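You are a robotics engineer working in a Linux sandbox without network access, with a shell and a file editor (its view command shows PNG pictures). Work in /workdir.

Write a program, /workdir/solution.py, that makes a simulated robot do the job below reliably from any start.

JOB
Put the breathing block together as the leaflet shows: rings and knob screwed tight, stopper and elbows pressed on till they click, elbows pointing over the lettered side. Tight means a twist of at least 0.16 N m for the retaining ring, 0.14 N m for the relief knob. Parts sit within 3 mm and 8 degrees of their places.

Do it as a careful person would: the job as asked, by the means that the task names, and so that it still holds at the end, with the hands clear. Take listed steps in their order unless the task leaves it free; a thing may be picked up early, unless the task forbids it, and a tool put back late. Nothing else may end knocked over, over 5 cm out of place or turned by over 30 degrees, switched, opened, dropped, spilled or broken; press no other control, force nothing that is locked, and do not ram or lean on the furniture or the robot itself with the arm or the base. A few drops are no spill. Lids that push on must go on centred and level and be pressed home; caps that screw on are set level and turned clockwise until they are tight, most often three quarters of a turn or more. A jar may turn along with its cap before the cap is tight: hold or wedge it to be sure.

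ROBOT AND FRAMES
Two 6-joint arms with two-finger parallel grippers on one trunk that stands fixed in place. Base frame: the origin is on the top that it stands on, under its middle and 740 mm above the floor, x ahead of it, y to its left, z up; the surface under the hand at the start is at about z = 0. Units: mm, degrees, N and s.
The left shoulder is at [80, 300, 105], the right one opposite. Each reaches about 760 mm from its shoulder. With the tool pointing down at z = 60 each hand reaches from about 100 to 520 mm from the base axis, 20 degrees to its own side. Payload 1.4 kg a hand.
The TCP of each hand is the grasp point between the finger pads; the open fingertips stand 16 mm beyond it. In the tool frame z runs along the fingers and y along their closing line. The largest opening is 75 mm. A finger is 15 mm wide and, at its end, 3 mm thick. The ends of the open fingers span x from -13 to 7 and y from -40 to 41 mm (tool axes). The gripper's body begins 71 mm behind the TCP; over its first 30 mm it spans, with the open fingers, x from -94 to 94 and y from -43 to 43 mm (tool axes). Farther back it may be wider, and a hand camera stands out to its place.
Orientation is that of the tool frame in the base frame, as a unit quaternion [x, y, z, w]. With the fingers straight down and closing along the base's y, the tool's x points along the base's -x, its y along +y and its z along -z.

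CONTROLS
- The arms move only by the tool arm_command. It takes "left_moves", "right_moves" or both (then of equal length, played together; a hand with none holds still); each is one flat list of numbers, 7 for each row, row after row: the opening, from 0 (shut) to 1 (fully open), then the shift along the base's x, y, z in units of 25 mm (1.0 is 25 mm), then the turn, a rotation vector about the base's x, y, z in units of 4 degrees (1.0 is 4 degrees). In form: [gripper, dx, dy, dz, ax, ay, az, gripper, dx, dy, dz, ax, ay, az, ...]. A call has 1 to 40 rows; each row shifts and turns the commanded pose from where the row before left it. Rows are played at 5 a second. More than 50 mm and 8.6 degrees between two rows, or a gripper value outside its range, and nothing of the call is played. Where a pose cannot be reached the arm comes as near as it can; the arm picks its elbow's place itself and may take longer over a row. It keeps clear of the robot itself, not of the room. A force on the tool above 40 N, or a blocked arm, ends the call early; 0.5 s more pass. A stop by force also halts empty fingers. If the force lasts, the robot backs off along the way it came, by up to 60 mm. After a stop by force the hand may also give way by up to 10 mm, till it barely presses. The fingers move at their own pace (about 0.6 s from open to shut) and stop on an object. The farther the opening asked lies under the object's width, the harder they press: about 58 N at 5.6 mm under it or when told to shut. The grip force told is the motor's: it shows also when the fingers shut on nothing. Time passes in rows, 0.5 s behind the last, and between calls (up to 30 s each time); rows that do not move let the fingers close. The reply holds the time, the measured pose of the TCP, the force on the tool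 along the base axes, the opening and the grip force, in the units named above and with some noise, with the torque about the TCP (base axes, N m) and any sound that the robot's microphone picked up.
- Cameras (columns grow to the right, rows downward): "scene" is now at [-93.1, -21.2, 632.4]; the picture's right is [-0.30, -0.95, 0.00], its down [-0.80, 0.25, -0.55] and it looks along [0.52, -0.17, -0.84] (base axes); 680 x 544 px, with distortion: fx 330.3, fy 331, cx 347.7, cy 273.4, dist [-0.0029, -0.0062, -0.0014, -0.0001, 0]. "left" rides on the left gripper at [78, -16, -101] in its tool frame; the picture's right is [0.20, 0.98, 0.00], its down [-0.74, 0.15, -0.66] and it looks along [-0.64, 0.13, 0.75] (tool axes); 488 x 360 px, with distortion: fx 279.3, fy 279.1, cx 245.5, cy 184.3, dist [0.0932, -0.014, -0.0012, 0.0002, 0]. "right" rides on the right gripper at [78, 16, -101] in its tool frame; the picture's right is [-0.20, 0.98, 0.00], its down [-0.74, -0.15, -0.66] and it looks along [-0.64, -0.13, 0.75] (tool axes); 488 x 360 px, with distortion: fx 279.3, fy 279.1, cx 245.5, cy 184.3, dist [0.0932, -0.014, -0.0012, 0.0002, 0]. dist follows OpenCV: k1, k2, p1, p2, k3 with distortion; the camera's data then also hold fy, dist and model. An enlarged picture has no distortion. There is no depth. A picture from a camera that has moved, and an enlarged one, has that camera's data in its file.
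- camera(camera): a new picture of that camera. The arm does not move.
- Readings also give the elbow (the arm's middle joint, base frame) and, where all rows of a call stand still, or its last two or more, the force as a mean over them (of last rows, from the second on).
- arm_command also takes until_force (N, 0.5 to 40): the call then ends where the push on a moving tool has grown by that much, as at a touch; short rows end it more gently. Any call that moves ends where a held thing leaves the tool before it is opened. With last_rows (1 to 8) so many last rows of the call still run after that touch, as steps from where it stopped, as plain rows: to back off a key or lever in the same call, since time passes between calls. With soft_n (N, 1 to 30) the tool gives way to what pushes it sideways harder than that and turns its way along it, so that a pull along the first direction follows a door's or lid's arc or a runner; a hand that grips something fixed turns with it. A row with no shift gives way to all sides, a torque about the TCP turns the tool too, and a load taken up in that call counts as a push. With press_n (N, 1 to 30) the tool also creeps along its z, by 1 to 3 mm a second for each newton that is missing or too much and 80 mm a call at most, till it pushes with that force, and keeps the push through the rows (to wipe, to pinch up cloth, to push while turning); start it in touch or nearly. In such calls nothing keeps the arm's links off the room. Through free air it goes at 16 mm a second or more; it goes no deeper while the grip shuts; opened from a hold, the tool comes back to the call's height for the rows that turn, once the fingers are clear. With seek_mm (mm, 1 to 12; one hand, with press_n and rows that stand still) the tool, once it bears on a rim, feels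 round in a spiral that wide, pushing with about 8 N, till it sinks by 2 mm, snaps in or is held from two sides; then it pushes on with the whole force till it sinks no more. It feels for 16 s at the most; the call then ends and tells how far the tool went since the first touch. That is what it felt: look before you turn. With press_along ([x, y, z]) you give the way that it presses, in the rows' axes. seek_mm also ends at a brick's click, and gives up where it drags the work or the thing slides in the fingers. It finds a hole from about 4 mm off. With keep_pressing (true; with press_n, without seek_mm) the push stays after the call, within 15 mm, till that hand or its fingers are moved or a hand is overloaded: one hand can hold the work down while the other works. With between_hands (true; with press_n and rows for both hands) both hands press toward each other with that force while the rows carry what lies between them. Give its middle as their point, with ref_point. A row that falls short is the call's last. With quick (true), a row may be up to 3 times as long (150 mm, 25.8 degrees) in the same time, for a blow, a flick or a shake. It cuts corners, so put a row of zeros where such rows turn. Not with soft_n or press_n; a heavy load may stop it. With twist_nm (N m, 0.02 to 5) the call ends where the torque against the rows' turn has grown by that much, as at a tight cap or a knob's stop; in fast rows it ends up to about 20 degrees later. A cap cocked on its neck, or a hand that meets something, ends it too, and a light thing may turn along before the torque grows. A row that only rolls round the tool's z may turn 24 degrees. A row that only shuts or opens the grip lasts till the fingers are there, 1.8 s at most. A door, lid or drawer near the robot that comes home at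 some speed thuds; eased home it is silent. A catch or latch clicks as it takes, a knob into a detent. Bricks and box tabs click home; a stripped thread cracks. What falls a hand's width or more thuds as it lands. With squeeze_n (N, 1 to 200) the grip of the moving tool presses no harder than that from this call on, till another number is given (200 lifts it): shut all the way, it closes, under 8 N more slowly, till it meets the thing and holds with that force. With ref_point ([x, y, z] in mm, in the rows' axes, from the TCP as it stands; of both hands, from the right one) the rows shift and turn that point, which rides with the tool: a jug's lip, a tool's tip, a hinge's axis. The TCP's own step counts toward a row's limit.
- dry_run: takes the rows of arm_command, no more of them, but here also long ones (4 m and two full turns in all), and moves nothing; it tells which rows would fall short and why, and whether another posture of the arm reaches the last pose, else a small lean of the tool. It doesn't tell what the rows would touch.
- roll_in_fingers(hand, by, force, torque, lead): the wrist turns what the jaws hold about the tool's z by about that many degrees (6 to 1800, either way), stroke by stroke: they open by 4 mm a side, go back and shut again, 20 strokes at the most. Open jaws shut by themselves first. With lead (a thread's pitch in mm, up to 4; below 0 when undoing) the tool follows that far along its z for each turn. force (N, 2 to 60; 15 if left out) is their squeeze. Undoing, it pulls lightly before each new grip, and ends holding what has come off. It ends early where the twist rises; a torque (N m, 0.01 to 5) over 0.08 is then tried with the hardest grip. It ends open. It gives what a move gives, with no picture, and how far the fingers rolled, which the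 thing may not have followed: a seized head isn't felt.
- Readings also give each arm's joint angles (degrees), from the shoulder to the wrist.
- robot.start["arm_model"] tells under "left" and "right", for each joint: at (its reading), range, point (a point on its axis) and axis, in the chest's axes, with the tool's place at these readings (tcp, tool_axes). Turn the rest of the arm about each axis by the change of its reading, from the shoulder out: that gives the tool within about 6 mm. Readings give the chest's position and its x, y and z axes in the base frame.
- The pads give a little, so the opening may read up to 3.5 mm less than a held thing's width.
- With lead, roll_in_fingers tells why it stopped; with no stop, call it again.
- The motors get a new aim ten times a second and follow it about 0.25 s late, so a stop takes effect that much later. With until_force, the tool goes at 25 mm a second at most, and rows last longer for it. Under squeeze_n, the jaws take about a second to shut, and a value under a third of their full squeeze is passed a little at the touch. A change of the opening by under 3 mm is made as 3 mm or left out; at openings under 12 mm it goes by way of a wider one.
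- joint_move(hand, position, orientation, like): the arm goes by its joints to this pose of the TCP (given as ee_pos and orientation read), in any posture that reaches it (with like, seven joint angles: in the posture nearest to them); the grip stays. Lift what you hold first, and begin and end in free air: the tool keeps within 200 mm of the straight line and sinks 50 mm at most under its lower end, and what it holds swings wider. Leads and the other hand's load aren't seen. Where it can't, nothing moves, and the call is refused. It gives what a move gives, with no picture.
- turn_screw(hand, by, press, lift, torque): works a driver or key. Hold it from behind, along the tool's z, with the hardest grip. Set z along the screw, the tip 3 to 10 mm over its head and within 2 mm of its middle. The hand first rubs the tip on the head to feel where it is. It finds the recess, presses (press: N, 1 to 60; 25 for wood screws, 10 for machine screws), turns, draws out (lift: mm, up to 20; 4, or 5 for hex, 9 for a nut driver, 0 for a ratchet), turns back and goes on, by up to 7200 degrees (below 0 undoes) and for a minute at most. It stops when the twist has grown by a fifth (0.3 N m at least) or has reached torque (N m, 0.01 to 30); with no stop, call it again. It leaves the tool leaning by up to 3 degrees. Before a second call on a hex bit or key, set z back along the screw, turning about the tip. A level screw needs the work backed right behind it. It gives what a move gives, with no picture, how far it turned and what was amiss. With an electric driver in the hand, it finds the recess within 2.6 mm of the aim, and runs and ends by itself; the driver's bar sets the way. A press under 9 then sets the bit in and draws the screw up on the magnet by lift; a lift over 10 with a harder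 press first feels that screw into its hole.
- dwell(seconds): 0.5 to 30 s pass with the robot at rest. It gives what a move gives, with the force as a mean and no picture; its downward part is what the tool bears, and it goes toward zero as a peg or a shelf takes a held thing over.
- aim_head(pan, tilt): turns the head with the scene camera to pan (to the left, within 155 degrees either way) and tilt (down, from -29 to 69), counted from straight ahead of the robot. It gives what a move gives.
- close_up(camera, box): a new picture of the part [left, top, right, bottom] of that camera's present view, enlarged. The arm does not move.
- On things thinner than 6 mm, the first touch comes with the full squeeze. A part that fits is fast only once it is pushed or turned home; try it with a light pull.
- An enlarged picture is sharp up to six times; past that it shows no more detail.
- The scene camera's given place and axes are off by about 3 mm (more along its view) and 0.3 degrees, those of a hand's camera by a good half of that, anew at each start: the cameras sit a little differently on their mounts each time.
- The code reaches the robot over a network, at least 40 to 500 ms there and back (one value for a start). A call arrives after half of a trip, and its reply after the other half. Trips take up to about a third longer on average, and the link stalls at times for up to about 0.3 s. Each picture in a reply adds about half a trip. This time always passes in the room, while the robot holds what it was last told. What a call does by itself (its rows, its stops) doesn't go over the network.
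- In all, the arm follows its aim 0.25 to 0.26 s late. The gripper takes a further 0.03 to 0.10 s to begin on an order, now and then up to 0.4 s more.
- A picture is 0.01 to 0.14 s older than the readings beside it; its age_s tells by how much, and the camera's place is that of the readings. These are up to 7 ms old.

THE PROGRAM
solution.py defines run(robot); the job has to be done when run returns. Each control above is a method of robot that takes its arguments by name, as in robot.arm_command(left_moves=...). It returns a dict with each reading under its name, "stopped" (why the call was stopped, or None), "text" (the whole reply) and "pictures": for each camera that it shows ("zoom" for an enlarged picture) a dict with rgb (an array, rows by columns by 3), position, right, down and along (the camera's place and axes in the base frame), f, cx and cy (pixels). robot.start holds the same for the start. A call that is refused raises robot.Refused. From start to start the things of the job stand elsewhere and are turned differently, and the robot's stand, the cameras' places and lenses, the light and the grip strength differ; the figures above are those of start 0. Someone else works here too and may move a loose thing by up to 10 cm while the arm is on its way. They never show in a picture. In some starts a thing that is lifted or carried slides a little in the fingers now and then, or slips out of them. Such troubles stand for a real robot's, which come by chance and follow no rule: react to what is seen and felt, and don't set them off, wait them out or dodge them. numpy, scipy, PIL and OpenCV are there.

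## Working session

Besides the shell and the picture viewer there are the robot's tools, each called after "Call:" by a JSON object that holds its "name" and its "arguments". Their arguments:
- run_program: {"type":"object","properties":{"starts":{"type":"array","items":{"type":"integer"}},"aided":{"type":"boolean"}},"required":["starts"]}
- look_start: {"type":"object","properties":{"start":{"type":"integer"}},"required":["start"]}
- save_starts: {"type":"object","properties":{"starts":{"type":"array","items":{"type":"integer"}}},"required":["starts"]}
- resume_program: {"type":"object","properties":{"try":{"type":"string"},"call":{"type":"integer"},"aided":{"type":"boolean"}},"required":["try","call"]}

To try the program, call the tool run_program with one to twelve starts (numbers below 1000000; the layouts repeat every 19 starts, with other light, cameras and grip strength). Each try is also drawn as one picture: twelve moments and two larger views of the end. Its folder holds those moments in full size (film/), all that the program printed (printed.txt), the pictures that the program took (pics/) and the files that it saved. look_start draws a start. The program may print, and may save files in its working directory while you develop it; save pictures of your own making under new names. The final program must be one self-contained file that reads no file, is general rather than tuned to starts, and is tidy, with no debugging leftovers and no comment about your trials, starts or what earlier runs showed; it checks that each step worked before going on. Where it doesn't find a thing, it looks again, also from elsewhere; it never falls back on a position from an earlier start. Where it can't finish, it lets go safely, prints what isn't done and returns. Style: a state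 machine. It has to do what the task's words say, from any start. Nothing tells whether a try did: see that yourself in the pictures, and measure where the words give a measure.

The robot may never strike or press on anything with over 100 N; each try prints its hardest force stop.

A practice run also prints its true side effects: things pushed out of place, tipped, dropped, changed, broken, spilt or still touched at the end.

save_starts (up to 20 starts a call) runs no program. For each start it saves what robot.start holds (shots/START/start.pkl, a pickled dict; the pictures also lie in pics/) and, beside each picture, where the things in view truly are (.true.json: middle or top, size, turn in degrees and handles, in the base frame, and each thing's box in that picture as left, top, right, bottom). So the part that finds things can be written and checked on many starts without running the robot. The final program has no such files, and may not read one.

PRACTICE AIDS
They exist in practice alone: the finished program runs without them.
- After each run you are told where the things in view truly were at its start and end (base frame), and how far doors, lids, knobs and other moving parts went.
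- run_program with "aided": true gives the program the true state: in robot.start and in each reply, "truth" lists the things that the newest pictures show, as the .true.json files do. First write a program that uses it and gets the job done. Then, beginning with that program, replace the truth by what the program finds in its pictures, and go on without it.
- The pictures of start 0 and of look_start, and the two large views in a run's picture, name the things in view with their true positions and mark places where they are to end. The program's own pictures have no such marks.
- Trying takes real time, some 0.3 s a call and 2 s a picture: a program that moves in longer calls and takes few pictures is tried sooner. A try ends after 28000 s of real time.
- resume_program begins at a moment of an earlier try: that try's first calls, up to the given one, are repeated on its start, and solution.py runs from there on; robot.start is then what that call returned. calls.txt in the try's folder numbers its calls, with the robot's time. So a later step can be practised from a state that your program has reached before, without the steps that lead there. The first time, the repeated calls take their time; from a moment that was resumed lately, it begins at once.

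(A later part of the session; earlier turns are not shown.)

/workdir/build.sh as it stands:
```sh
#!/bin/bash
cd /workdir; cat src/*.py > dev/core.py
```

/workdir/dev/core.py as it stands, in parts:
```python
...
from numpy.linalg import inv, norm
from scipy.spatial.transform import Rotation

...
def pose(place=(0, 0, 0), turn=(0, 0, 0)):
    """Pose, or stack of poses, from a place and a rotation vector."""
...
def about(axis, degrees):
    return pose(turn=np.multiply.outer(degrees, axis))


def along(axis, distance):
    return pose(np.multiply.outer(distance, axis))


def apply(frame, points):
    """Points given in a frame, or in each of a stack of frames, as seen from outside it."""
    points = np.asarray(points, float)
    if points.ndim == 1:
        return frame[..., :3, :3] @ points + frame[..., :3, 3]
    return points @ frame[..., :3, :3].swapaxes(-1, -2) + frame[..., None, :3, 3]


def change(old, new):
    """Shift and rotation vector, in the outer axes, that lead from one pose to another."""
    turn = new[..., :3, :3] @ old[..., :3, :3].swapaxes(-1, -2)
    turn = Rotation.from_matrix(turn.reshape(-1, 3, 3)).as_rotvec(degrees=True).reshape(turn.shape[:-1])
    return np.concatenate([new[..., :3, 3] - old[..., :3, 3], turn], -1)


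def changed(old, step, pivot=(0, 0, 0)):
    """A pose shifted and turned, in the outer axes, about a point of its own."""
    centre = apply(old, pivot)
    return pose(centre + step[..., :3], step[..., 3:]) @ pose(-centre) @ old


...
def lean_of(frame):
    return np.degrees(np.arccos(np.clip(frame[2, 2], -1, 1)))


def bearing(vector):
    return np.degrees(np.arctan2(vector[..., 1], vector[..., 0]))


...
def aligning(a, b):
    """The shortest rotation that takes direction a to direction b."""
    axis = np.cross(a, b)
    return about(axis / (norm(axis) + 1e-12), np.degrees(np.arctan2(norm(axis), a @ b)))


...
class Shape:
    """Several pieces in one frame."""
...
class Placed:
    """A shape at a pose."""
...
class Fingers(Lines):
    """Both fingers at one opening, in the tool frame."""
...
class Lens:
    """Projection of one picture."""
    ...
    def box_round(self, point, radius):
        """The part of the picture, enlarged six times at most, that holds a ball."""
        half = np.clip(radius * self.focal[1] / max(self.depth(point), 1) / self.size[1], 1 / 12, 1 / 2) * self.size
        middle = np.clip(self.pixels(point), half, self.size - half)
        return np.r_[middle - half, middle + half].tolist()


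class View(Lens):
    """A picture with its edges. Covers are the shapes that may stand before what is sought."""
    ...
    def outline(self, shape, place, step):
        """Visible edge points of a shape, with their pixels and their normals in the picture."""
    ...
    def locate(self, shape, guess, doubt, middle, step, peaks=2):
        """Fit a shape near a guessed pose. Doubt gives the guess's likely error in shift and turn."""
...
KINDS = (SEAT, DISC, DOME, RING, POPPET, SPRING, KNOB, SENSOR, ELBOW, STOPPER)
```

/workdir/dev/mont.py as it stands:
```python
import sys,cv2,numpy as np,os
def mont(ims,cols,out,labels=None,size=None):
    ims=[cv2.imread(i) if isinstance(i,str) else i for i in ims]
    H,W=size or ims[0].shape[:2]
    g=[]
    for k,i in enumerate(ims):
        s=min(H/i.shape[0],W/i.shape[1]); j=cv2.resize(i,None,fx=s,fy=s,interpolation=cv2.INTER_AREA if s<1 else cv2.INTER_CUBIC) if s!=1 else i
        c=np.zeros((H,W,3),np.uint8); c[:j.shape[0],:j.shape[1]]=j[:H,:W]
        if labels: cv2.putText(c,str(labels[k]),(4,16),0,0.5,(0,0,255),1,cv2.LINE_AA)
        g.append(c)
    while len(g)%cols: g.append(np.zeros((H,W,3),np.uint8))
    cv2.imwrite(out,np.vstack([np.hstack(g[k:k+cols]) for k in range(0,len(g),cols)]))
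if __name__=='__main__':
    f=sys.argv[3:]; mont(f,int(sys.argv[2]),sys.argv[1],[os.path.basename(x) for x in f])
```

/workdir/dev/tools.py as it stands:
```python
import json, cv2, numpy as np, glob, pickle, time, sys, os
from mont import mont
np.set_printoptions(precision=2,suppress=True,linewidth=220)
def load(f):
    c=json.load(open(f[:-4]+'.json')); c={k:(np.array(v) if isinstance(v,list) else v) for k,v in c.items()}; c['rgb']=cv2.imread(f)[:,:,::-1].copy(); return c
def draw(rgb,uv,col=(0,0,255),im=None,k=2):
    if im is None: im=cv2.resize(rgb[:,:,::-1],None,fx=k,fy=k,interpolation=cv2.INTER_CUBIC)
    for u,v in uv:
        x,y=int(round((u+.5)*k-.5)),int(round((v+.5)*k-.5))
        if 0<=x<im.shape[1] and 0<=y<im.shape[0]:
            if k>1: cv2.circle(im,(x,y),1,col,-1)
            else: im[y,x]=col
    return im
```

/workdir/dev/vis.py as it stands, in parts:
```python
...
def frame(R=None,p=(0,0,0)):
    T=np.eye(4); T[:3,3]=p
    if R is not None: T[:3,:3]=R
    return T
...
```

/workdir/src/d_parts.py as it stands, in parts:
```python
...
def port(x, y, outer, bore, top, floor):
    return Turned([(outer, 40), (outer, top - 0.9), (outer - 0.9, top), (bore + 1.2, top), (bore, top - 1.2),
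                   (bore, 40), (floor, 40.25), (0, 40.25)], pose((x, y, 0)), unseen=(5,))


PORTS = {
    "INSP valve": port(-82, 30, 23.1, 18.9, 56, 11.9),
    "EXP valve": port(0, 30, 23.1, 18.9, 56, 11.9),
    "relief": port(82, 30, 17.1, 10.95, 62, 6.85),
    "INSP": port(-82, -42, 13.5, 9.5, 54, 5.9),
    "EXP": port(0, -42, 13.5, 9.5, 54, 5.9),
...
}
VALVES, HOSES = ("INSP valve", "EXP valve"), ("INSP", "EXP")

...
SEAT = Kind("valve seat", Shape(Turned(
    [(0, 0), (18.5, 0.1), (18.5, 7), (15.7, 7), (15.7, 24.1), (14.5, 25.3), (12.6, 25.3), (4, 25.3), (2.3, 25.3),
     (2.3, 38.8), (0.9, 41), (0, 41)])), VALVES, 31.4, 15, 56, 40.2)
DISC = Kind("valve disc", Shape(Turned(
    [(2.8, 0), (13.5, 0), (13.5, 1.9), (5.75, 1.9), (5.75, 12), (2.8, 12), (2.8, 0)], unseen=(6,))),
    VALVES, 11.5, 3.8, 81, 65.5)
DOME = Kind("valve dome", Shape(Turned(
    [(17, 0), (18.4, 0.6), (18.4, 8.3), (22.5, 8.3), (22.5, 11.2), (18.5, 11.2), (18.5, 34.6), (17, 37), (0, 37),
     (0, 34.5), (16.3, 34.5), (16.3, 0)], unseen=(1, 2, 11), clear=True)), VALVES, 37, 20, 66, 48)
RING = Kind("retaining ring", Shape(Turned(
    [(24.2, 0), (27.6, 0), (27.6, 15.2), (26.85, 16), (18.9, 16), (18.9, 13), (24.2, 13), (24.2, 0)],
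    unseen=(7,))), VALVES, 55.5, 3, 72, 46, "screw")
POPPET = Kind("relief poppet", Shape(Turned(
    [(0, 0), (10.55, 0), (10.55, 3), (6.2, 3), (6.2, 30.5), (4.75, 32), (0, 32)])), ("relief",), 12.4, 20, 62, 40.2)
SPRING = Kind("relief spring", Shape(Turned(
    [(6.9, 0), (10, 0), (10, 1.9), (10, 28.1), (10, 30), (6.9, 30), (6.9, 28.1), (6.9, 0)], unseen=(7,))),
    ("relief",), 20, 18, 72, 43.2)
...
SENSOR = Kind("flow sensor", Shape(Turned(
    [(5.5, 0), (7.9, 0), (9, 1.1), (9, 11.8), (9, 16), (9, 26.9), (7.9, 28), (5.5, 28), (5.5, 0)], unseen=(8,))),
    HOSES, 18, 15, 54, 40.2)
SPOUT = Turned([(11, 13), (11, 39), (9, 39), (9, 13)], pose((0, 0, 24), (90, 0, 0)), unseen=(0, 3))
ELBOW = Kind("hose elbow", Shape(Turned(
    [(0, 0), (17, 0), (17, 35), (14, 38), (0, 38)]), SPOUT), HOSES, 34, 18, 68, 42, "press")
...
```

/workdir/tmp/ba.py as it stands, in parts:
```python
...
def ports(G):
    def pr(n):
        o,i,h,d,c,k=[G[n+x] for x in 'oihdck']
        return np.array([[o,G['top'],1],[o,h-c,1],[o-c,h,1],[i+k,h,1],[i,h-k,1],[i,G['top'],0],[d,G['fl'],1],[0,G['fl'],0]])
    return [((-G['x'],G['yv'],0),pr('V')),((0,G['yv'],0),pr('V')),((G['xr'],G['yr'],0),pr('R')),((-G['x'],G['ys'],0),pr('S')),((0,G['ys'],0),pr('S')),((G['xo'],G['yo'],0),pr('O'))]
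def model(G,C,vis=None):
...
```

```bash
cd /workdir && cat > src/e_arm.py <<'E'


# ---------------------------------------------------------------------------------- the arms

LIMITS = np.array([(-145, 145), (-80, 110), (22, 165), (-82, 82), (-75, 75), (-113, 113)], float)
WRIST = np.array([-44, 0, -166.3])                              # in the tool frame
UPPER_ARM, FOREARM, PALM, CROOK = 264, 252.3, 74, 13.75
FRICTION = np.array([0.08, 0.2, 0.2, 0.35, 0.45, 0.55])         # degrees by which a moving joint trails
ROW_UNITS = np.array([25, 25, 25, 4, 4, 4])
FULL_OPENING = 75


def slant(degrees):
    return np.multiply.outer(np.sin(np.radians(degrees)), X) + np.multiply.outer(np.cos(np.radians(degrees)), Z)


def forward(joints):
    """Tool pose over the arm's foot for these joint angles."""
    swing, shoulder, elbow, nod, sway, roll = np.moveaxis(joints, -1, 0)
    pitch = shoulder + elbow + nod
    wrist = (20, 0, 105.1) + UPPER_ARM * slant(shoulder) + FOREARM * slant(shoulder + elbow - CROOK) + PALM * slant(pitch)
    return about(Z, swing) @ pose(wrist) @ about(Y, pitch) @ about(X, sway) @ about(Z, roll) @ pose(-WRIST)


def inverse(tool):
    """Joint angles for a tool pose over the arm's foot. Out of reach, the elbow lies beyond its limit."""
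    wrist = apply(tool, WRIST)
    swing = bearing(wrist)
    local = about(Z, -swing) @ tool
    pitch = np.degrees(np.arctan2(local[..., 0, 2], local[..., 2, 2])) % 360
    span = apply(local, WRIST) - (20, 0, 105.1) - PALM * slant(pitch)
    length = norm(span, axis=-1)
    lift, bend = np.degrees(np.arccos(np.clip([
        (UPPER_ARM ** 2 + length ** 2 - FOREARM ** 2) / (2 * UPPER_ARM * length),
        (length ** 2 - UPPER_ARM ** 2 - FOREARM ** 2) / (2 * UPPER_ARM * FOREARM)], -1, 1)))
    shoulder, elbow = bearing(span[..., ::-2]) - lift, bend + CROOK
    sway = -np.degrees(np.arcsin(np.clip(local[..., 1, 2], -1, 1)))
    return np.stack([swing, shoulder, elbow, pitch - shoulder - elbow, sway, bearing(local[..., 1, 1::-1])], -1)


def leeway(joints):
    """Degrees left to the nearest joint limit."""
    return np.minimum(joints - LIMITS[:, 0], LIMITS[:, 1] - joints).min(-1)


def hand(yaw, tilt):
    """Tool orientation with a level closing line, whose fingers lean from straight down toward a bearing."""
    return about(Z, yaw) @ about(Y, 180 - np.asarray(tilt, float))


class Arm:
    """One arm. It keeps a model of where the tool truly is for given readings, and moves by that model."""
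    # Likely errors: joint zeros, sag of three joints, backlash of the swing, pose of the foot, pose of the tool.
    DOUBT = np.r_[[2.0] * 6, [0.7] * 3, 0.1, [4.0] * 3, 0.6, 0.6, 0.1, [1.5] * 3, [0.3] * 3]

    def __init__(self, robot, side):
        self.robot, self.side = robot, side
        self.outward = 1 if side == "left" else -1
        self.signs = np.array([-self.outward, 1, 1, 1, -self.outward, -self.outward])
        self.foot = pose(np.multiply(robot.start["arm_model"][side]["point"][0], (1, 1, 0)))
        self.errors, self.lag, self.backlash = np.zeros(len(self.DOUBT)), np.zeros(6), 0.0
        self.joints, self.opening = np.zeros(6), FULL_OPENING
        self.read(robot.start)
        self.aim = self.joints.copy()
        self.picture = robot.start["pictures"][side]
        self.mount = inv(self.tool) @ Lens(self.picture).place

    def read(self, reply):
        """Take in a reply. The rounded joint angles and the noisy tool pose are merged."""
        angles = (np.delete(reply[self.side + "_joint angles"], 2) - (0, 0, 0, 0, 90, 0)) * self.signs
        turn = Rotation.from_quat(reply[self.side + "_orientation"]).as_rotvec(degrees=True)
        noise = np.array([0.12, 0.12, 0.12, 0.06, 0.06, 0.06])
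        miss = change(self.foot @ forward(angles), pose(reply[self.side + "_ee_pos"], turn)) / noise
        rates = self.rates(angles) / noise
        angles += np.linalg.solve(rates @ rates.T + np.eye(6) / 0.035 ** 2, rates @ miss)
        self.backlash = np.clip(self.backlash + (angles[0] - self.joints[0]) / 0.1, -1, 1)
        self.joints, self.reply = angles, reply
        self.width = reply[self.side + "_grip_width"]
        self.force, self.moment = np.array(reply[self.side + "_ft_force"]), np.array(reply[self.side + "_moment"])

    @staticmethod
    def rates(joints):
        """Shift and turn of the tool for a degree of each joint, one row for each."""
        return change(forward(joints), forward(joints + 0.01 * np.eye(6))) / 0.01

    @staticmethod
    def bends(joints, errors):
        upper, fore, palm = np.moveaxis(np.sin(np.radians(joints[..., 1:4].cumsum(-1) - (0, CROOK, 0))), -1, 0)
        bends = errors[:6] + 0 * joints
        bends[..., 1:4] += errors[6:9] * np.stack([1.4 * upper + fore + 0.3 * palm, fore + 0.3 * palm, palm], -1)
        return bends

    def tool_at(self, joints, errors=None, backlash=0.0):
        errors = self.errors if errors is None else errors
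        true = joints + self.bends(joints, errors)
        true[..., 0] -= (0.08 + errors[9]) * backlash
        return self.foot @ pose(errors[10:13], errors[13:16]) @ forward(true) @ pose(errors[16:19], errors[19:])

    def joints_for(self, tool):
        errors = self.errors
        true = inverse(inv(self.foot @ pose(errors[10:13], errors[13:16])) @ tool @ inv(pose(errors[16:19], errors[19:])))
        return true - self.bends(true - self.bends(true, errors), errors)

    @property
    def tool(self):
        return self.tool_at(self.joints, backlash=self.backlash)

    def calibrate(self, sightings):
        """Fit the errors to sightings, each of readings, backlash and the tool pose that was seen."""
        joints, backlash, seen = map(np.array, zip(*sightings))

        def misses(errors):
            miss = change(self.tool_at(joints, errors, backlash), seen) / (0.3, 0.3, 0.3, 0.15, 0.15, 0.15)
            return np.r_[miss.ravel(), errors / self.DOUBT]

        self.errors = least_squares(misses, self.errors, loss="soft_l1", f_scale=2.5).x

    def play(self, aims, **options):
        """Send joint aims as rows, and tell why they were stopped, if they were."""
        for first in range(0, len(aims), 40):
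            tools = forward(np.vstack([self.aim, aims[first:first + 40]]))
            rows = np.insert(change(tools[:-1], tools[1:]) / ROW_UNITS, 0, self.opening / FULL_OPENING, 1)
            self.read(self.robot.arm_command(**{self.side + "_moves": rows.ravel().tolist()}, **options))
            self.aim = aims[first:first + 40][-1]
            if self.reply["stopped"]:
                self.aim = self.joints + self.lag
                return self.reply["stopped"]
        return None

    def follow(self, path, free=True, **options):
        """Go through joint angles, leading each joint by its friction. Moves in free air teach the lasting lag."""
        ways = [np.zeros(6)]
        for step in np.diff(np.vstack([self.joints, path]), axis=0):
            ways.append(np.clip(ways[-1] + step / 0.15, -1, 1))
        aims = path + self.lag + FRICTION * ways[1:]
        stopped = self.play(np.vstack([aims, aims[-1]]), **options)
        if free and not stopped:
            self.lag += 0.5 * np.clip(path[-1] - self.joints, -0.6, 0.6)
        return stopped

    def line(self, goal, pace):
        """Joint angles along the straight way to a tool pose, at so many mm a row."""
        step = change(self.tool, goal)
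        rows = int(max(norm(step[:3]) / pace, norm(step[3:]) / 6)) + 1
        return self.joints_for(changed(self.tool, np.outer(np.arange(1, rows + 1) / rows, step)))

    def move(self, goal, pace=12, **options):
        return self.follow(self.line(goal, pace), **options)

    def settle(self, goal, within=0.5, pace=12):
        """Move, and move again until the readings put the tool there."""
        for _ in range(4):
            self.move(goal, pace)
            if norm(change(self.tool, goal)[:3] * (1, 1, 0.6)) < within:
                break

    def grip(self, opening, squeeze=200):
        self.opening = min(opening, FULL_OPENING)
        self.play(np.array([self.aim] * 2), squeeze_n=squeeze)

    def look(self, covers=(), point=None, radius=None):
        """A picture of the hand's camera, enlarged round a point if one is given."""
        place = self.tool @ self.mount
        if point is None:
            picture = self.robot.camera(camera=self.side)["pictures"][self.side]
        else:
            box = Lens(self.picture, place).box_round(point, radius)
            picture = self.robot.close_up(camera=self.side, box=box)["pictures"]["zoom"]
        return View(picture, place, [Placed(Fingers(self.width), self.tool), *covers])


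def sweep(stations):
    """Rows of joint angles that pass through stations and ease off at both ends."""
    fine = np.vstack([np.linspace(a, b, 30) for a, b in zip(stations, stations[1:])])
    tools = forward(fine)
    steps = change(tools[:-1], tools[1:])
    rows = np.r_[0, np.maximum(norm(steps[:, :3], axis=1) / 42, norm(steps[:, 3:], axis=1) / 7).cumsum()]
    count = int(rows[-1]) + 3
    paces = np.minimum(np.minimum(np.arange(count), np.arange(count)[::-1]) + 1, 3)
    return np.array([np.interp(paces.cumsum() / paces.sum() * rows[-1], rows, angle) for angle in fine.T]).T
E
sed -i 's/^from scipy.spatial.transform import Rotation/from scipy.optimize import least_squares\nfrom scipy.spatial.transform import Rotation/' src/a_geometry.py
./build.sh; python - <<'E'
import sys; sys.path.insert(0,'/workdir/dev')
from core import *; from tools import *
q=np.random.default_rng(0).uniform(-1,1,(5,6))*[100,30,30,40,40,100]+[0,20,90,40,0,0]
print(abs(inverse(forward(q))-q).max())
print(hand(0,15))
class R: start=pickle.load(open('/workdir/shots/0/start.pkl','rb'))
a=Arm(R,'left'); print(a.joints,a.tool,a.joints_for(a.tool)); print(sweep([q[0],q[1]]).shape)
t=json.load(open('/workdir/shots/16/pics/000_scene.true.json')) if os.path.exists('/workdir/shots/16/pics/000_scene.true.json') else os.listdir('/workdir/shots/16'); print(str(t)[:300])
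TR=pickle.load(open('/workdir/tmp/truth.pkl','rb'))
for s in TR:
    for t in TR[s]:
        if not any(k.name==t['name'] for k in KINDS) and t['name']!='breathing block': print(s,t)
E
python dev/mont.py tmp/m.png 3 runs/008_start{0,1,3,7,10,15}/pics/008_scene.png
```

```text
4.263256414560601e-14
[[-0.97  0.    0.26  0.  ]
 [ 0.    1.    0.    0.  ]
 [-0.26  0.   -0.97  0.  ]
 [ 0.    0.    0.    1.  ]]
[-0.22 24.58 75.59 79.4   0.39 -0.7 ] [[ -1.    -0.01   0.01 399.43]
 [ -0.01   1.    -0.01 297.5 ]
 [ -0.01  -0.01  -1.   120.29]
 [  0.     0.     0.     1.  ]] [-0.14 24.58 75.59 79.4   0.39 -0.7 ]
(40, 6)
{'time_s': 0.0, 'things': [{'name': 'breathing block', 'centre': [247.0, -217.0, 31.0], 'size': [240.0, 140.0, 62.0], 'yaw': -92.0, 'tilt': 0, 'foot_top_z': [0.0, 62.0], 'box': [286, 205, 401, 294]}, {'name': 'valve seat', 'centre': [310.0, 189.0, 29.0], 'size': [37.0, 37.0, 41.0], 'yaw': -32.0, 'ti
2 {'name': 'block valve tray', 'centre': [341.0, 209.0, 7.0], 'size': [260.0, 240.0, 14.0], 'yaw': -86.0, 'tilt': 0, 'foot_top_z': [0.0, 14.0], 'box': [-18, -10, 348, 162]}
6 {'name': 'block valve tray', 'centre': [372.0, 161.0, 7.0], 'size': [260.0, 240.0, 14.0], 'yaw': -108.0, 'tilt': 0, 'foot_top_z': [0.0, 14.0], 'box': [-18, -10, 275, 178]}
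11 {'name': 'block valve tray', 'centre': [394.0, 281.0, 7.0], 'size': [260.0, 240.0, 14.0], 'yaw': -100.0, 'tilt': 0, 'foot_top_z': [0.0, 14.0], 'box': [15, -9, 488, 210]}
16 {'name': 'breathing block leaflet', 'centre': [529.0, -255.0, 133.0], 'size': [420.0, 193.0, 265.0], 'yaw': -102.0, 'tilt': 0, 'foot_top_z': [0.0, 265.0]}
16 {'name': 'block valve tray', 'centre': [338.0, 87.0, 7.0], 'size': [260.0, 240.0, 14.0], 'yaw': -109.0, 'tilt': 0, 'foot_top_z': [0.0, 14.0], 'box': [-18, -10, 134, 159]}
17 {'name': 'block valve tray', 'centre': [417.0, 358.0, 7.0], 'size': [260.0, 240.0, 14.0], 'yaw': -102.0, 'tilt': 0, 'foot_top_z': [0.0, 14.0], 'box': [131, -10, 510, 218]}
18 {'name': 'block fittings tray', 'centre': [377.0, -431.0, 7.0], 'size': [260.0, 240.0, 14.0], 'yaw': -85.0, 'tilt': 0, 'foot_top_z': [0.0, 14.0]}
```

View /workdir/tmp/m.png

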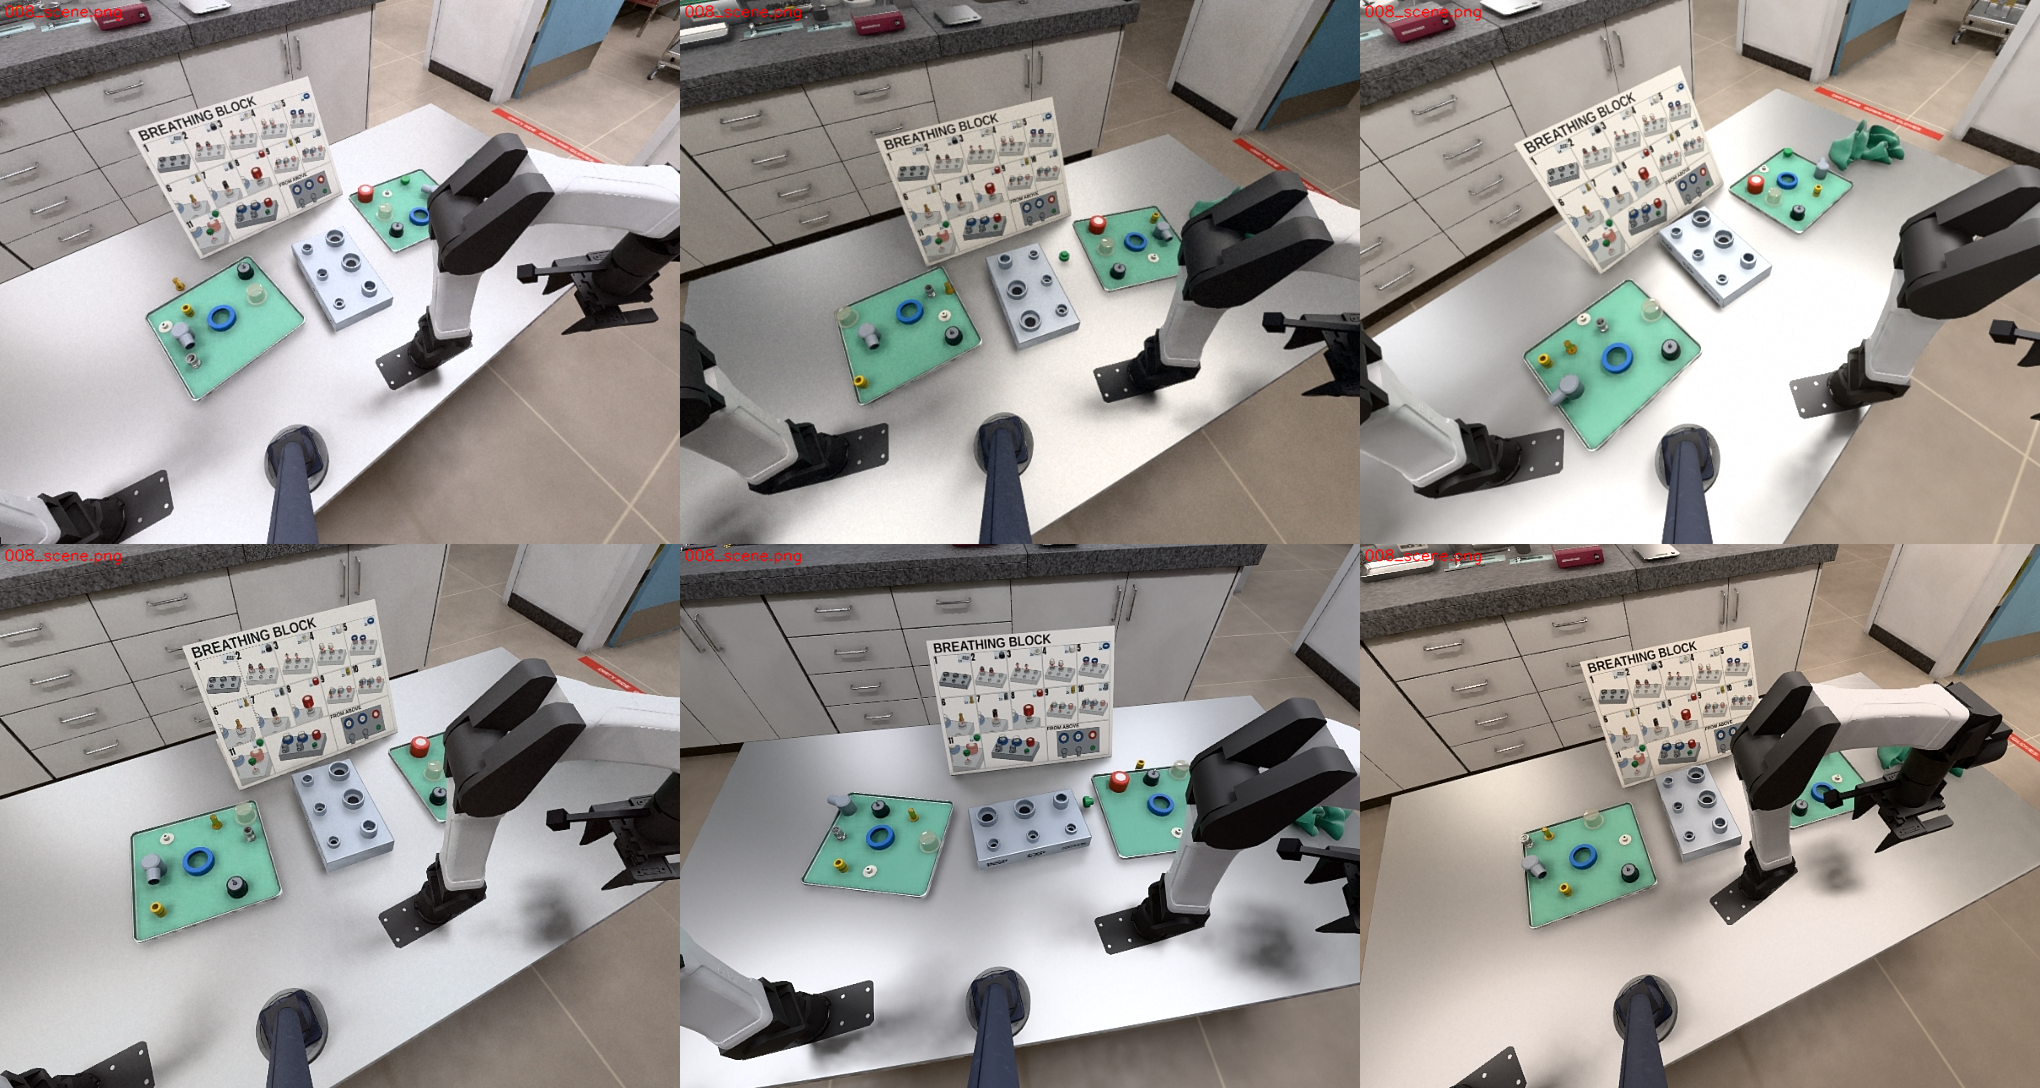

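```bash
cd /workdir && python - <<'E'
import pickle
TR=pickle.load(open('/workdir/tmp/truth.pkl','rb'))
for s in TR:
    for t in TR[s]:
        if t['tilt'] or (t['foot_top_z'][0]!=8 and 'block' not in t['name']): print(s,t['name'],t['centre'],t['tilt'],t['foot_top_z'],t['yaw'])
print([(t['name'][-6:],t['centre'][:2],t['yaw']) for t in TR[9]])
E
```

```text
0 relief poppet [451.0, 105.0, 16.0] 0 [0.0, 32.0] 177.0
4 flow sensor [330.0, 123.0, 8.0] 90 [-3.0, 20.0] -12.0
5 flow sensor [344.0, 467.0, 8.0] 90 [-3.0, 20.0] -11.0
8 flow sensor [527.0, -283.0, 14.0] 0 [0.0, 28.0] 94.0
9 port stopper [242.0, -183.0, 11.0] 0 [0.0, 21.0] 74.0
10 flow sensor [427.0, -456.0, 14.0] 0 [0.0, 28.0] 86.0
13 flow sensor [433.0, -325.0, 8.0] 90 [-3.0, 20.0] -102.0
13 relief poppet [579.0, 250.0, 8.0] 99 [-9.0, 25.0] -118.0
14 flow sensor [462.0, 154.0, 8.0] 90 [-3.0, 20.0] -90.0
17 relief poppet [510.0, 195.0, 16.0] 0 [0.0, 32.0] 121.0
[(' block', [306.0, -48.0], -168.0), ('e seat', [234.0, 135.0], -88.0), ('e disc', [231.0, 215.0], -88.0), ('e dome', [310.0, 137.0], -88.0), ('sensor', [228.0, 297.0], -88.0), ('e seat', [248.0, -261.0], -86.0), ('e disc', [270.0, -365.0], 164.0), ('sensor', [430.0, -400.0], 42.0), ('poppet', [413.0, 178.0], 108.0), ('spring', [402.0, 235.0], -99.0), ('g ring', [309.0, 222.0], -88.0), (' elbow', [386.0, 300.0], -35.0), ('g ring', [332.0, -340.0], -86.0), (' elbow', [370.0, -439.0], -29.0), ('f knob', [402.0, -258.0], -86.0), ('topper', [242.0, -183.0], 74.0)]
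```

```bash
cd /workdir && cat > src/f_bench.py <<'E'


# ---------------------------------------------------------------------------------- the bench

@dataclass(eq=False)
class Part:
    kind: Kind
    place: np.ndarray
    port: str = None    # set once it is mounted

    @property
    def middle(self):
        return apply(self.place, self.kind.middle)

    def posts(self):
        """Upright cylinders that enclose the part, each as x, y, top and radius."""
        kind = self.kind
        bulge = kind.radius * np.sin(np.radians(lean_of(self.place)))
        posts = [np.r_[apply(self.place, Z * height) + Z * bulge, kind.radius] for height in (3, kind.height)]
        if kind is ELBOW:
            posts.append(np.r_[apply(self.place @ SPOUT.place, Z * 30) + Z * SPOUT.radius, 14])
        return posts


def box_distance(frame, points, half):
    """Level distance of points from a rectangle, negative inside it."""
    beyond = abs(apply(inv(frame), points)[..., :2]) - half
    return norm(np.maximum(beyond, 0), axis=-1) + np.minimum(beyond.max(-1), 0)


def gripper_points(opening):
    """Points on the outside of the gripper, in the tool frame."""
    points = [(x, opening / 2 + y, z) for x, z in ((7.2, 12.6), (0, 14.5), (-7, 16.5)) for y in (0, 3)]
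    for z, far, thickness in ((6, -12, 4), (-1, -15, 5), (-8, -21, 6), (-15, -28, 8), (-23, -35, 11),
                              (-31, -42, 14), (-44, -67, 20), (-58, -94, 30)):
        points += [(x, opening / 2 + y, z) for x in np.linspace(8, far, 4) for y in (0, thickness)]
    points += [(x, y, z) for x in (-94, -44, 12) for y in (-43, 0, 43) for z in (-62, -120, -180)]
    points += [(x, y, z) for x in (40, 63, 94) for y in (-32, 0, 32) for z in (-84, -118)]
    return np.array(points)


class Bench:
    """Where things are, as last seen."""

    def __init__(self, feet):
        self.feet = feet
        self.block = self.leaflet = None
        self.trays, self.parts = [], []

    def ground(self, point):
        return max([TRAY_FLOOR * (box_distance(tray, point, TRAY_HALF) < 0) for tray in self.trays], default=0)

    def seat_of(self, kind, port):
        return self.block @ PORTS[port].place @ along(Z, kind.rest)

    def set_block(self, block):
        self.block = block
        for part in self.parts:
            if part.port:
                part.place = self.seat_of(part.kind, part.port)

    def covers(self, without=None):
        return [Placed(part.kind.shape, part.place) for part in self.parts if part is not without]

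    def distance(self, points, without=None):
        """Distance of points from the nearest thing."""
        shape, points = points.shape[:-1], points.reshape(-1, 3)
        height = points[:, 2]
        gaps = [height, np.maximum(box_distance(self.block, points, BLOCK_HALF), height - BLOCK_TOP)]
        for tray in self.trays:
            outside = box_distance(tray, points, TRAY_HALF)
            gaps += [np.maximum(outside, height - TRAY_FLOOR), np.maximum(abs(outside + 2) - 2, height - TRAY_TOP)]
        if self.leaflet is not None:
            x, y, _ = apply(inv(self.leaflet), points).T
            gaps.append(np.max([abs(x) - LEAFLET_HALF, height - LEAFLET_TOP[2], y - 200,
                                (height * LEAFLET_TOP[1] - y * LEAFLET_TOP[2]) / norm(LEAFLET_TOP)], axis=0))
        posts = [np.r_[foot[:2, 3], 400, 55] for foot in self.feet]
        posts += [np.r_[apply(self.block @ port.place, Z * port.top), port.radius] for port in PORTS.values()]
        posts += [post for part in self.parts if part is not without for post in part.posts()]
        for x, y, top, radius in posts:
            gaps.append(np.maximum(np.hypot(points[:, 0] - x, points[:, 1] - y) - radius, height - top))
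        return np.min(gaps, axis=0).reshape(shape)

    def clearance(self, tools, points, without=None):
        """Room left round points of the tool at each pose. Far from the fingertips, more room is needed."""
        spare = 0.06 * norm(points - TIP, axis=1)
        return (self.distance(apply(tools, points), without) - spare).min(-1)
E
python - <<'E'
s=open('/workdir/src/d_parts.py').read()
s=s.replace('''VALVES, HOSES =''','''BLOCK = Shape(*PORTS.values())
BLOCK_HALF, BLOCK_TOP = (120, 70), 40
TRAY_HALF, TRAY_FLOOR, TRAY_TOP = (130, 120), 8, 14
LEAFLET_HALF, LEAFLET_TOP = 210, np.array([0, 134, 265])       # its frame is at the middle of its lower edge
VALVES, HOSES =''')
open('/workdir/src/d_parts.py','w').write(s)
s=open('/workdir/src/e_arm.py').read()
s=s.replace('''WRIST = np.array([-44, 0, -166.3])                              # in the tool frame''','''WRIST, TIP = np.array([(-44, 0, -166.3), (0, 0, 14.5)])         # in the tool frame''')
open('/workdir/src/e_arm.py','w').write(s)
E
cat > dev/exp1.py <<'E'
from core import *
import pickle, time, traceback
from tools import draw, mont
np.set_printoptions(precision=2,suppress=True,linewidth=200)
LOG=[]; IMS=[]; OUT=[]
def note(*a):
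    s=' '.join(str(np.round(x,2)) if isinstance(x,(float,np.floating,np.ndarray)) else str(x) for x in a); OUT.append(s)
    open('notes.txt','a').write(s+'\n')
_read=Arm.read
def read(self,reply):
    _read(self,reply); LOG.append((self.side,{k:v for k,v in reply.items() if k not in('pictures','arm_model')},self.joints,self.tool))
Arm.read=read
def shot(view,shape,place,label):
    im=draw(view.rgb,view.outline(shape,place,1.5)[1],k=1); cv2.putText(im,label,(4,350),0,.5,(0,0,255)); cv2.imwrite('ov_%03d.jpg'%len(IMS),im); IMS.append((view.picture,view.place,view.covers,place,label))
_init=View.__init__
def init(self,picture,*a,**k):
    _init(self,picture,*a,**k); self.rgb=picture['rgb']; self.picture=picture
View.__init__=init

def grasp(point,yaw,tilt):
    return pose(point+np.multiply.outer(7.3*abs(np.sin(np.radians(tilt-15))),Z))@hand(yaw,tilt)

class Exp:
    def __init__(s,robot,truth):
        s.robot=robot; s.arms={h:Arm(robot,h) for h in ('left','right')}; s.bench=b=Bench([a.foot for a in s.arms.values()])
        for t in truth:
            P=pose([*t['centre'][:2],t['foot_top_z'][0]],[0,0,t['yaw']])
            if t['name']=='breathing block': b.block=P
            for k in KINDS:
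                if k.name==t['name']: b.parts.append(Part(k,P))
    def home(s,arm,az): return inverse(about(Z,az)@pose((270,0,200))@hand(0,20))
    def travel(s,arm,tool):
        q=arm.joints_for(tool); assert leeway(q)>-2,q
        arm.follow(sweep([arm.joints,q]))
    def park(s,arm):
        arm.follow(sweep([arm.joints,s.home(arm,arm.joints[0]),s.home(arm,arm.outward*70)]))
    def calibrate(s,arm):
        b=s.bench
        f=View(arm.picture,arm.mount).locate(Fingers(75),pose(),(2,2,2,.15,.15,.15),arm.mount[:3,3],1.2); arm.mount=inv(f.place)@arm.mount
        note(arm.side,'mount',f.score,change(pose(),f.place))
        mid=apply(b.block,Z*50); az=bearing(mid-arm.foot[:3,3])
        yaw,tilt,far=np.random.default_rng(0).uniform((-100,-15,180),(100,25,340),(600,3)).T
        tools=hand(az+yaw,tilt); tools[:,:3,3]=mid-((tools@arm.mount@along(Z,far))[:,:3,3])
        q=arm.joints_for(tools); ok=(leeway(q)>3)&(b.clearance(tools,gripper_points(75))>40)&(tools[:,2,3]>125); q=q[ok]
        ch=[q[np.argmin(far[ok])]]
        for k in range(5): ch.append(q[np.argmax(norm((q[:,None]-ch)/(8,10,15,10,12,50),axis=2).min(1))])
        ch.sort(key=lambda q:q[5]); seen=[]
        arm.follow(sweep([arm.joints,s.home(arm,arm.joints[0]),s.home(arm,ch[0][0])]))
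        for c in ch:
            arm.follow(sweep([arm.joints,c])); seen.append((arm.joints,arm.backlash,arm.tool,arm.look()))
        for doubt,keep in (((20,20,12,3,3,3),1),((6,6,6,1.5,1.5,1.5),3),((3,3,3,1,1,1),6),((2,2,2,.5,.5,.5),6)):
            fits=[v.locate(BLOCK,T@inv(arm.tool_at(j,backlash=k))@b.block,doubt,Z*50,3,3) for j,k,T,v in seen]
            o=np.argsort([-f.score for f in fits])[:keep]
            sg=[(seen[i][0],seen[i][1],b.block@inv(fits[i].place)@seen[i][2]) for i in o]; arm.calibrate(sg)
            e=np.array([change(arm.tool_at(j,backlash=k),T) for j,k,T in sg])
            note(' cal',ok.sum(),np.array([f.score for f in fits]),np.sqrt((e**2).mean(0)))
        note(' err',arm.errors); arm.sightings=sg
        for f,x in zip(fits,seen): shot(x[3],BLOCK,f.place,'cal')
    def see(s,arm,part,doubt,label):
        k=part.kind; v=arm.look(s.bench.covers(part),part.middle,k.size+2*doubt[0]+4)
        f=v.locate(k.shape,part.place,doubt,k.middle,1.0); note(' ',label,f.score,change(part.place,f.place)); shot(v,k.shape,f.place,k.name+' '+label); return f
    def see_held(s,arm,part,doubt=(1.5,.3,1.5,.5,2,.01)):
        k=part.kind; v=arm.look((),apply(arm.tool@s.held,k.middle),k.size+8); v=View(v.picture,arm.mount,[Fingers(arm.width)])
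        f=v.locate(k.shape,s.held,doubt,k.middle,1.0); note('  held',f.score,change(s.held,f.place)); shot(v,k.shape,f.place,k.name+' held'); s.held=f.place
    def see_block(s,arm,port):
        b=s.bench; v=arm.look(b.covers(s.part)+[Placed(s.part.kind.shape,arm.tool@s.held)]); m=apply(PORTS[port].place,Z*55)
        f=v.locate(BLOCK,b.block,(2,2,1,.3,.3,.5),m,2.5); note('  block',f.score,change(b.block@pose(m),f.place@pose(m))); shot(v,BLOCK,f.place,'block'); return f.place
    def pick(s,arm,part,yaws=np.arange(-180,180,10),tilt=15,squeeze=15):
        k=part.kind; b=s.bench; s.part=part; arm.opening=min(k.width+14,75)
        T=grasp(apply(part.place,Z*k.hold),yaws,tilt+0*yaws); q=arm.joints_for(T); c=b.clearance(T,gripper_points(arm.opening)[6:],part)
        i=np.argmin(abs(q[:,5])/30-np.minimum(c,6)+100*(leeway(q)<0)); yaw=yaws[i]; note(k.name,arm.side,'yaw',yaw,'clear',c[i],'q',q[i],'t',arm.reply['t'])
        G=lambda up=0: along(Z,up)@grasp(apply(part.place,Z*k.hold),yaw,tilt)
        s.travel(arm,G(110-k.hold)); arm.move(G(k.height-k.hold+25),25)
        part.place=s.see(arm,part,(5,5,2,.3,.3,8 if k is ELBOW else .01),'far').place
        arm.move(G(k.height-k.hold+3))
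        part.place=s.see(arm,part,(1.5,1.5,1,.3,.3,3 if k is ELBOW else .01),'near').place
        n=len(LOG); arm.settle(G(),.7,6); note('  at',len(LOG)-n,change(G(),arm.tool))
        arm.grip(0,squeeze); note('  width',arm.width,arm.reply[arm.side+'_gripper_force'],change(G(),arm.tool))
        h=inv(arm.tool)@part.place; a=h[:3,2]*[1,0,1]; h[:3,:3]=aligning(h[:3,2],a/norm(a))[:3,:3]@h[:3,:3]; h[1,3]=0; s.held=h
        arm.move(G(20),8); s.see_held(arm,part); arm.move(G(95),25)
    def goal(s,block,port,height):
        return block@PORTS[port].place@along(Z,height)@about(Z,s.spin)@inv(s.held)
    def foot(s,arm,port): 
        P=inv(s.block@PORTS[port].place)@arm.tool@s.held; return np.r_[P[:3,3],np.degrees(P[:2,2])]
    def state(s,arm,port,label):
        t=arm.reply['text']; extra=[l for l in t.split('\n') if not l.startswith(('left_','right_','t:','chest','head'))]
        note('  ',label,s.foot(arm,port),'F',arm.force,'M',arm.moment,'w',arm.width,' | '.join(extra)[:200])
    def over(s,arm,port,spins=np.arange(-180,180,10),roll=0):
        k=s.part.kind; b=s.bench; s.spin=spins; T=s.goal(b.block,port,k.rest); q=arm.joints_for(T); c=b.clearance(T,gripper_points(k.width+8)[6:],s.part)
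        i=np.argmin(abs(q[:,5]-roll)/30-np.minimum(c,6)+100*(leeway(q)<0)); s.spin=spins[i]; note('  over',port,'clear',c[i],q[i])
        s.travel(arm,s.goal(b.block,port,100)); arm.move(s.goal(b.block,port,k.entry+8),12)
        s.block=s.see_block(arm,port); s.see_held(arm,s.part)
        n=len(LOG); arm.settle(s.goal(s.block,port,k.entry+2.5),.4,4); s.state(arm,port,'settled %d'%(len(LOG)-n))
        s.block=s.see_block(arm,port); s.see_held(arm,s.part); s.state(arm,port,'seen')
    def lower(s,arm,port,heights):
        for h in heights:
            arm.move(s.goal(s.block,port,h),2,free=False); s.state(arm,port,'to %.1f'%h)
    def release(s,arm,port):
        k=s.part.kind; s.see_held(arm,s.part); s.state(arm,port,'before release'); arm.grip(k.width+8); s.state(arm,port,'open'); T=arm.tool
        arm.move(along(Z,k.height-k.hold+5)@T,6); s.part.port=port; s.part.place=s.block@PORTS[port].place@along(Z,k.rest)
        arm.opening=75; arm.move(along(Z,k.height-k.hold+20)@T,12)
        v=arm.look(s.bench.covers(s.part)+[Placed(BLOCK,s.block)],s.part.middle,k.size+12)
        f=v.locate(k.shape,s.part.place,(.5,.5,4,1,1,8 if k is ELBOW else .01),k.middle,1.0); note('  check',f.score,change(s.part.place,f.place)); shot(v,k.shape,f.place,k.name+' check')
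        arm.move(along(Z,125-T[2,3])@T,25)
    def save(s):
        pickle.dump((LOG,IMS,{h:(a.errors,a.mount,getattr(a,'sightings',None)) for h,a in s.arms.items()}),open('log.pkl','wb'))
E
./build.sh
cat > solution.py <<'E'
import sys; sys.path.insert(0,'/workdir/dev')
from exp1 import *
def run(robot):
    e=Exp(robot,robot.start['truth'])
    try:
        A=e.arms['left']; e.calibrate(A)
        for kind in (SEAT,DISC,DOME,POPPET,SPRING,SENSOR,RING):
            part=max((p for p in e.bench.parts if p.kind is kind),key=lambda p:p.place[1,3]); port=kind.ports[-1]
            e.pick(A,part); e.over(A,port)
            e.lower(A,port,np.linspace(kind.entry-4,kind.rest-1,4)); e.release(A,port)
    finally:
        e.save()
E
```

```text
(no output)
```

Call:
{"name": "run_program", "arguments": {"starts": [9], "aided": true}}

```text
start 9: the program ran to its end; ended at 382 s after 244 calls; force stops 2, the hardest at 48 N; side effects: none; picture: runs/009_start9/film.png
truly, at the start (base frame, mm): breathing block middle [306.0, -48.0, 31.0], turned -168.0 degrees; valve seat middle [234.0, 135.0, 29.0], turned -88.0 degrees; valve disc middle [231.0, 215.0, 14.0], turned -88.0 degrees; valve dome middle [310.0, 137.0, 27.0], turned -88.0 degrees; flow sensor middle [228.0, 297.0, 22.0], turned -88.0 degrees; valve seat middle [248.0, -261.0, 29.0], turned -86.0 degrees; valve disc middle [270.0, -365.0, 14.0], turned 164.0 degrees; flow sensor middle [430.0, -400.0, 22.0], turned 42.0 degrees; relief poppet middle [413.0, 178.0, 24.0], turned 108.0 degrees; relief spring middle [402.0, 235.0, 23.0], turned -99.0 degrees; retaining ring middle [309.0, 222.0, 16.0], turned -88.0 degrees; hose elbow middle [386.0, 300.0, 27.0], turned -35.0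 degrees; retaining ring middle [332.0, -340.0, 16.0], turned -86.0 degrees; hose elbow middle [370.0, -439.0, 27.0], turned -29.0 degrees; relief knob middle [402.0, -258.0, 24.0], turned -86.0 degrees; port stopper middle [242.0, -183.0, 11.0], turned 74.0 degrees
truly, at the end (base frame, mm): breathing block middle [306.0, -48.0, 31.0], turned -168.0 degrees; valve seat middle [312.0, -78.0, 61.0], turned -101.0 degrees; valve disc middle [312.0, -79.0, 72.0], turned -119.0 degrees; valve dome middle [312.0, -78.0, 69.0], turned -108.0 degrees; flow sensor middle [300.0, -11.0, 61.0], turned -159.0 degrees; valve seat middle [248.0, -261.0, 29.0], turned -86.0 degrees; valve disc middle [270.0, -365.0, 14.0], turned 164.0 degrees; valve dome middle [266.0, -426.0, 27.0], turned 136.0 degrees; flow sensor middle [430.0, -400.0, 22.0], turned 42.0 degrees; relief poppet middle [232.0, -94.0, 56.0], turned 59.0 degrees; relief spring middle [232.0, -93.0, 59.0], turned -146.0 degrees; retaining ring middle [312.0, -77.0, 61.0], turned -127.0 degrees; retaining ring middle [332.0, -340.0, 16.0], turned -86.0 degrees; hose elbow middle [370.0, -439.0, 27.0], turned -29.0 degrees; relief knob middle [402.0, -258.0, 24.0], turned -86.0 degrees; port stopper middle [242.0, -183.0, 11.0], turned 74.0 degrees
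```

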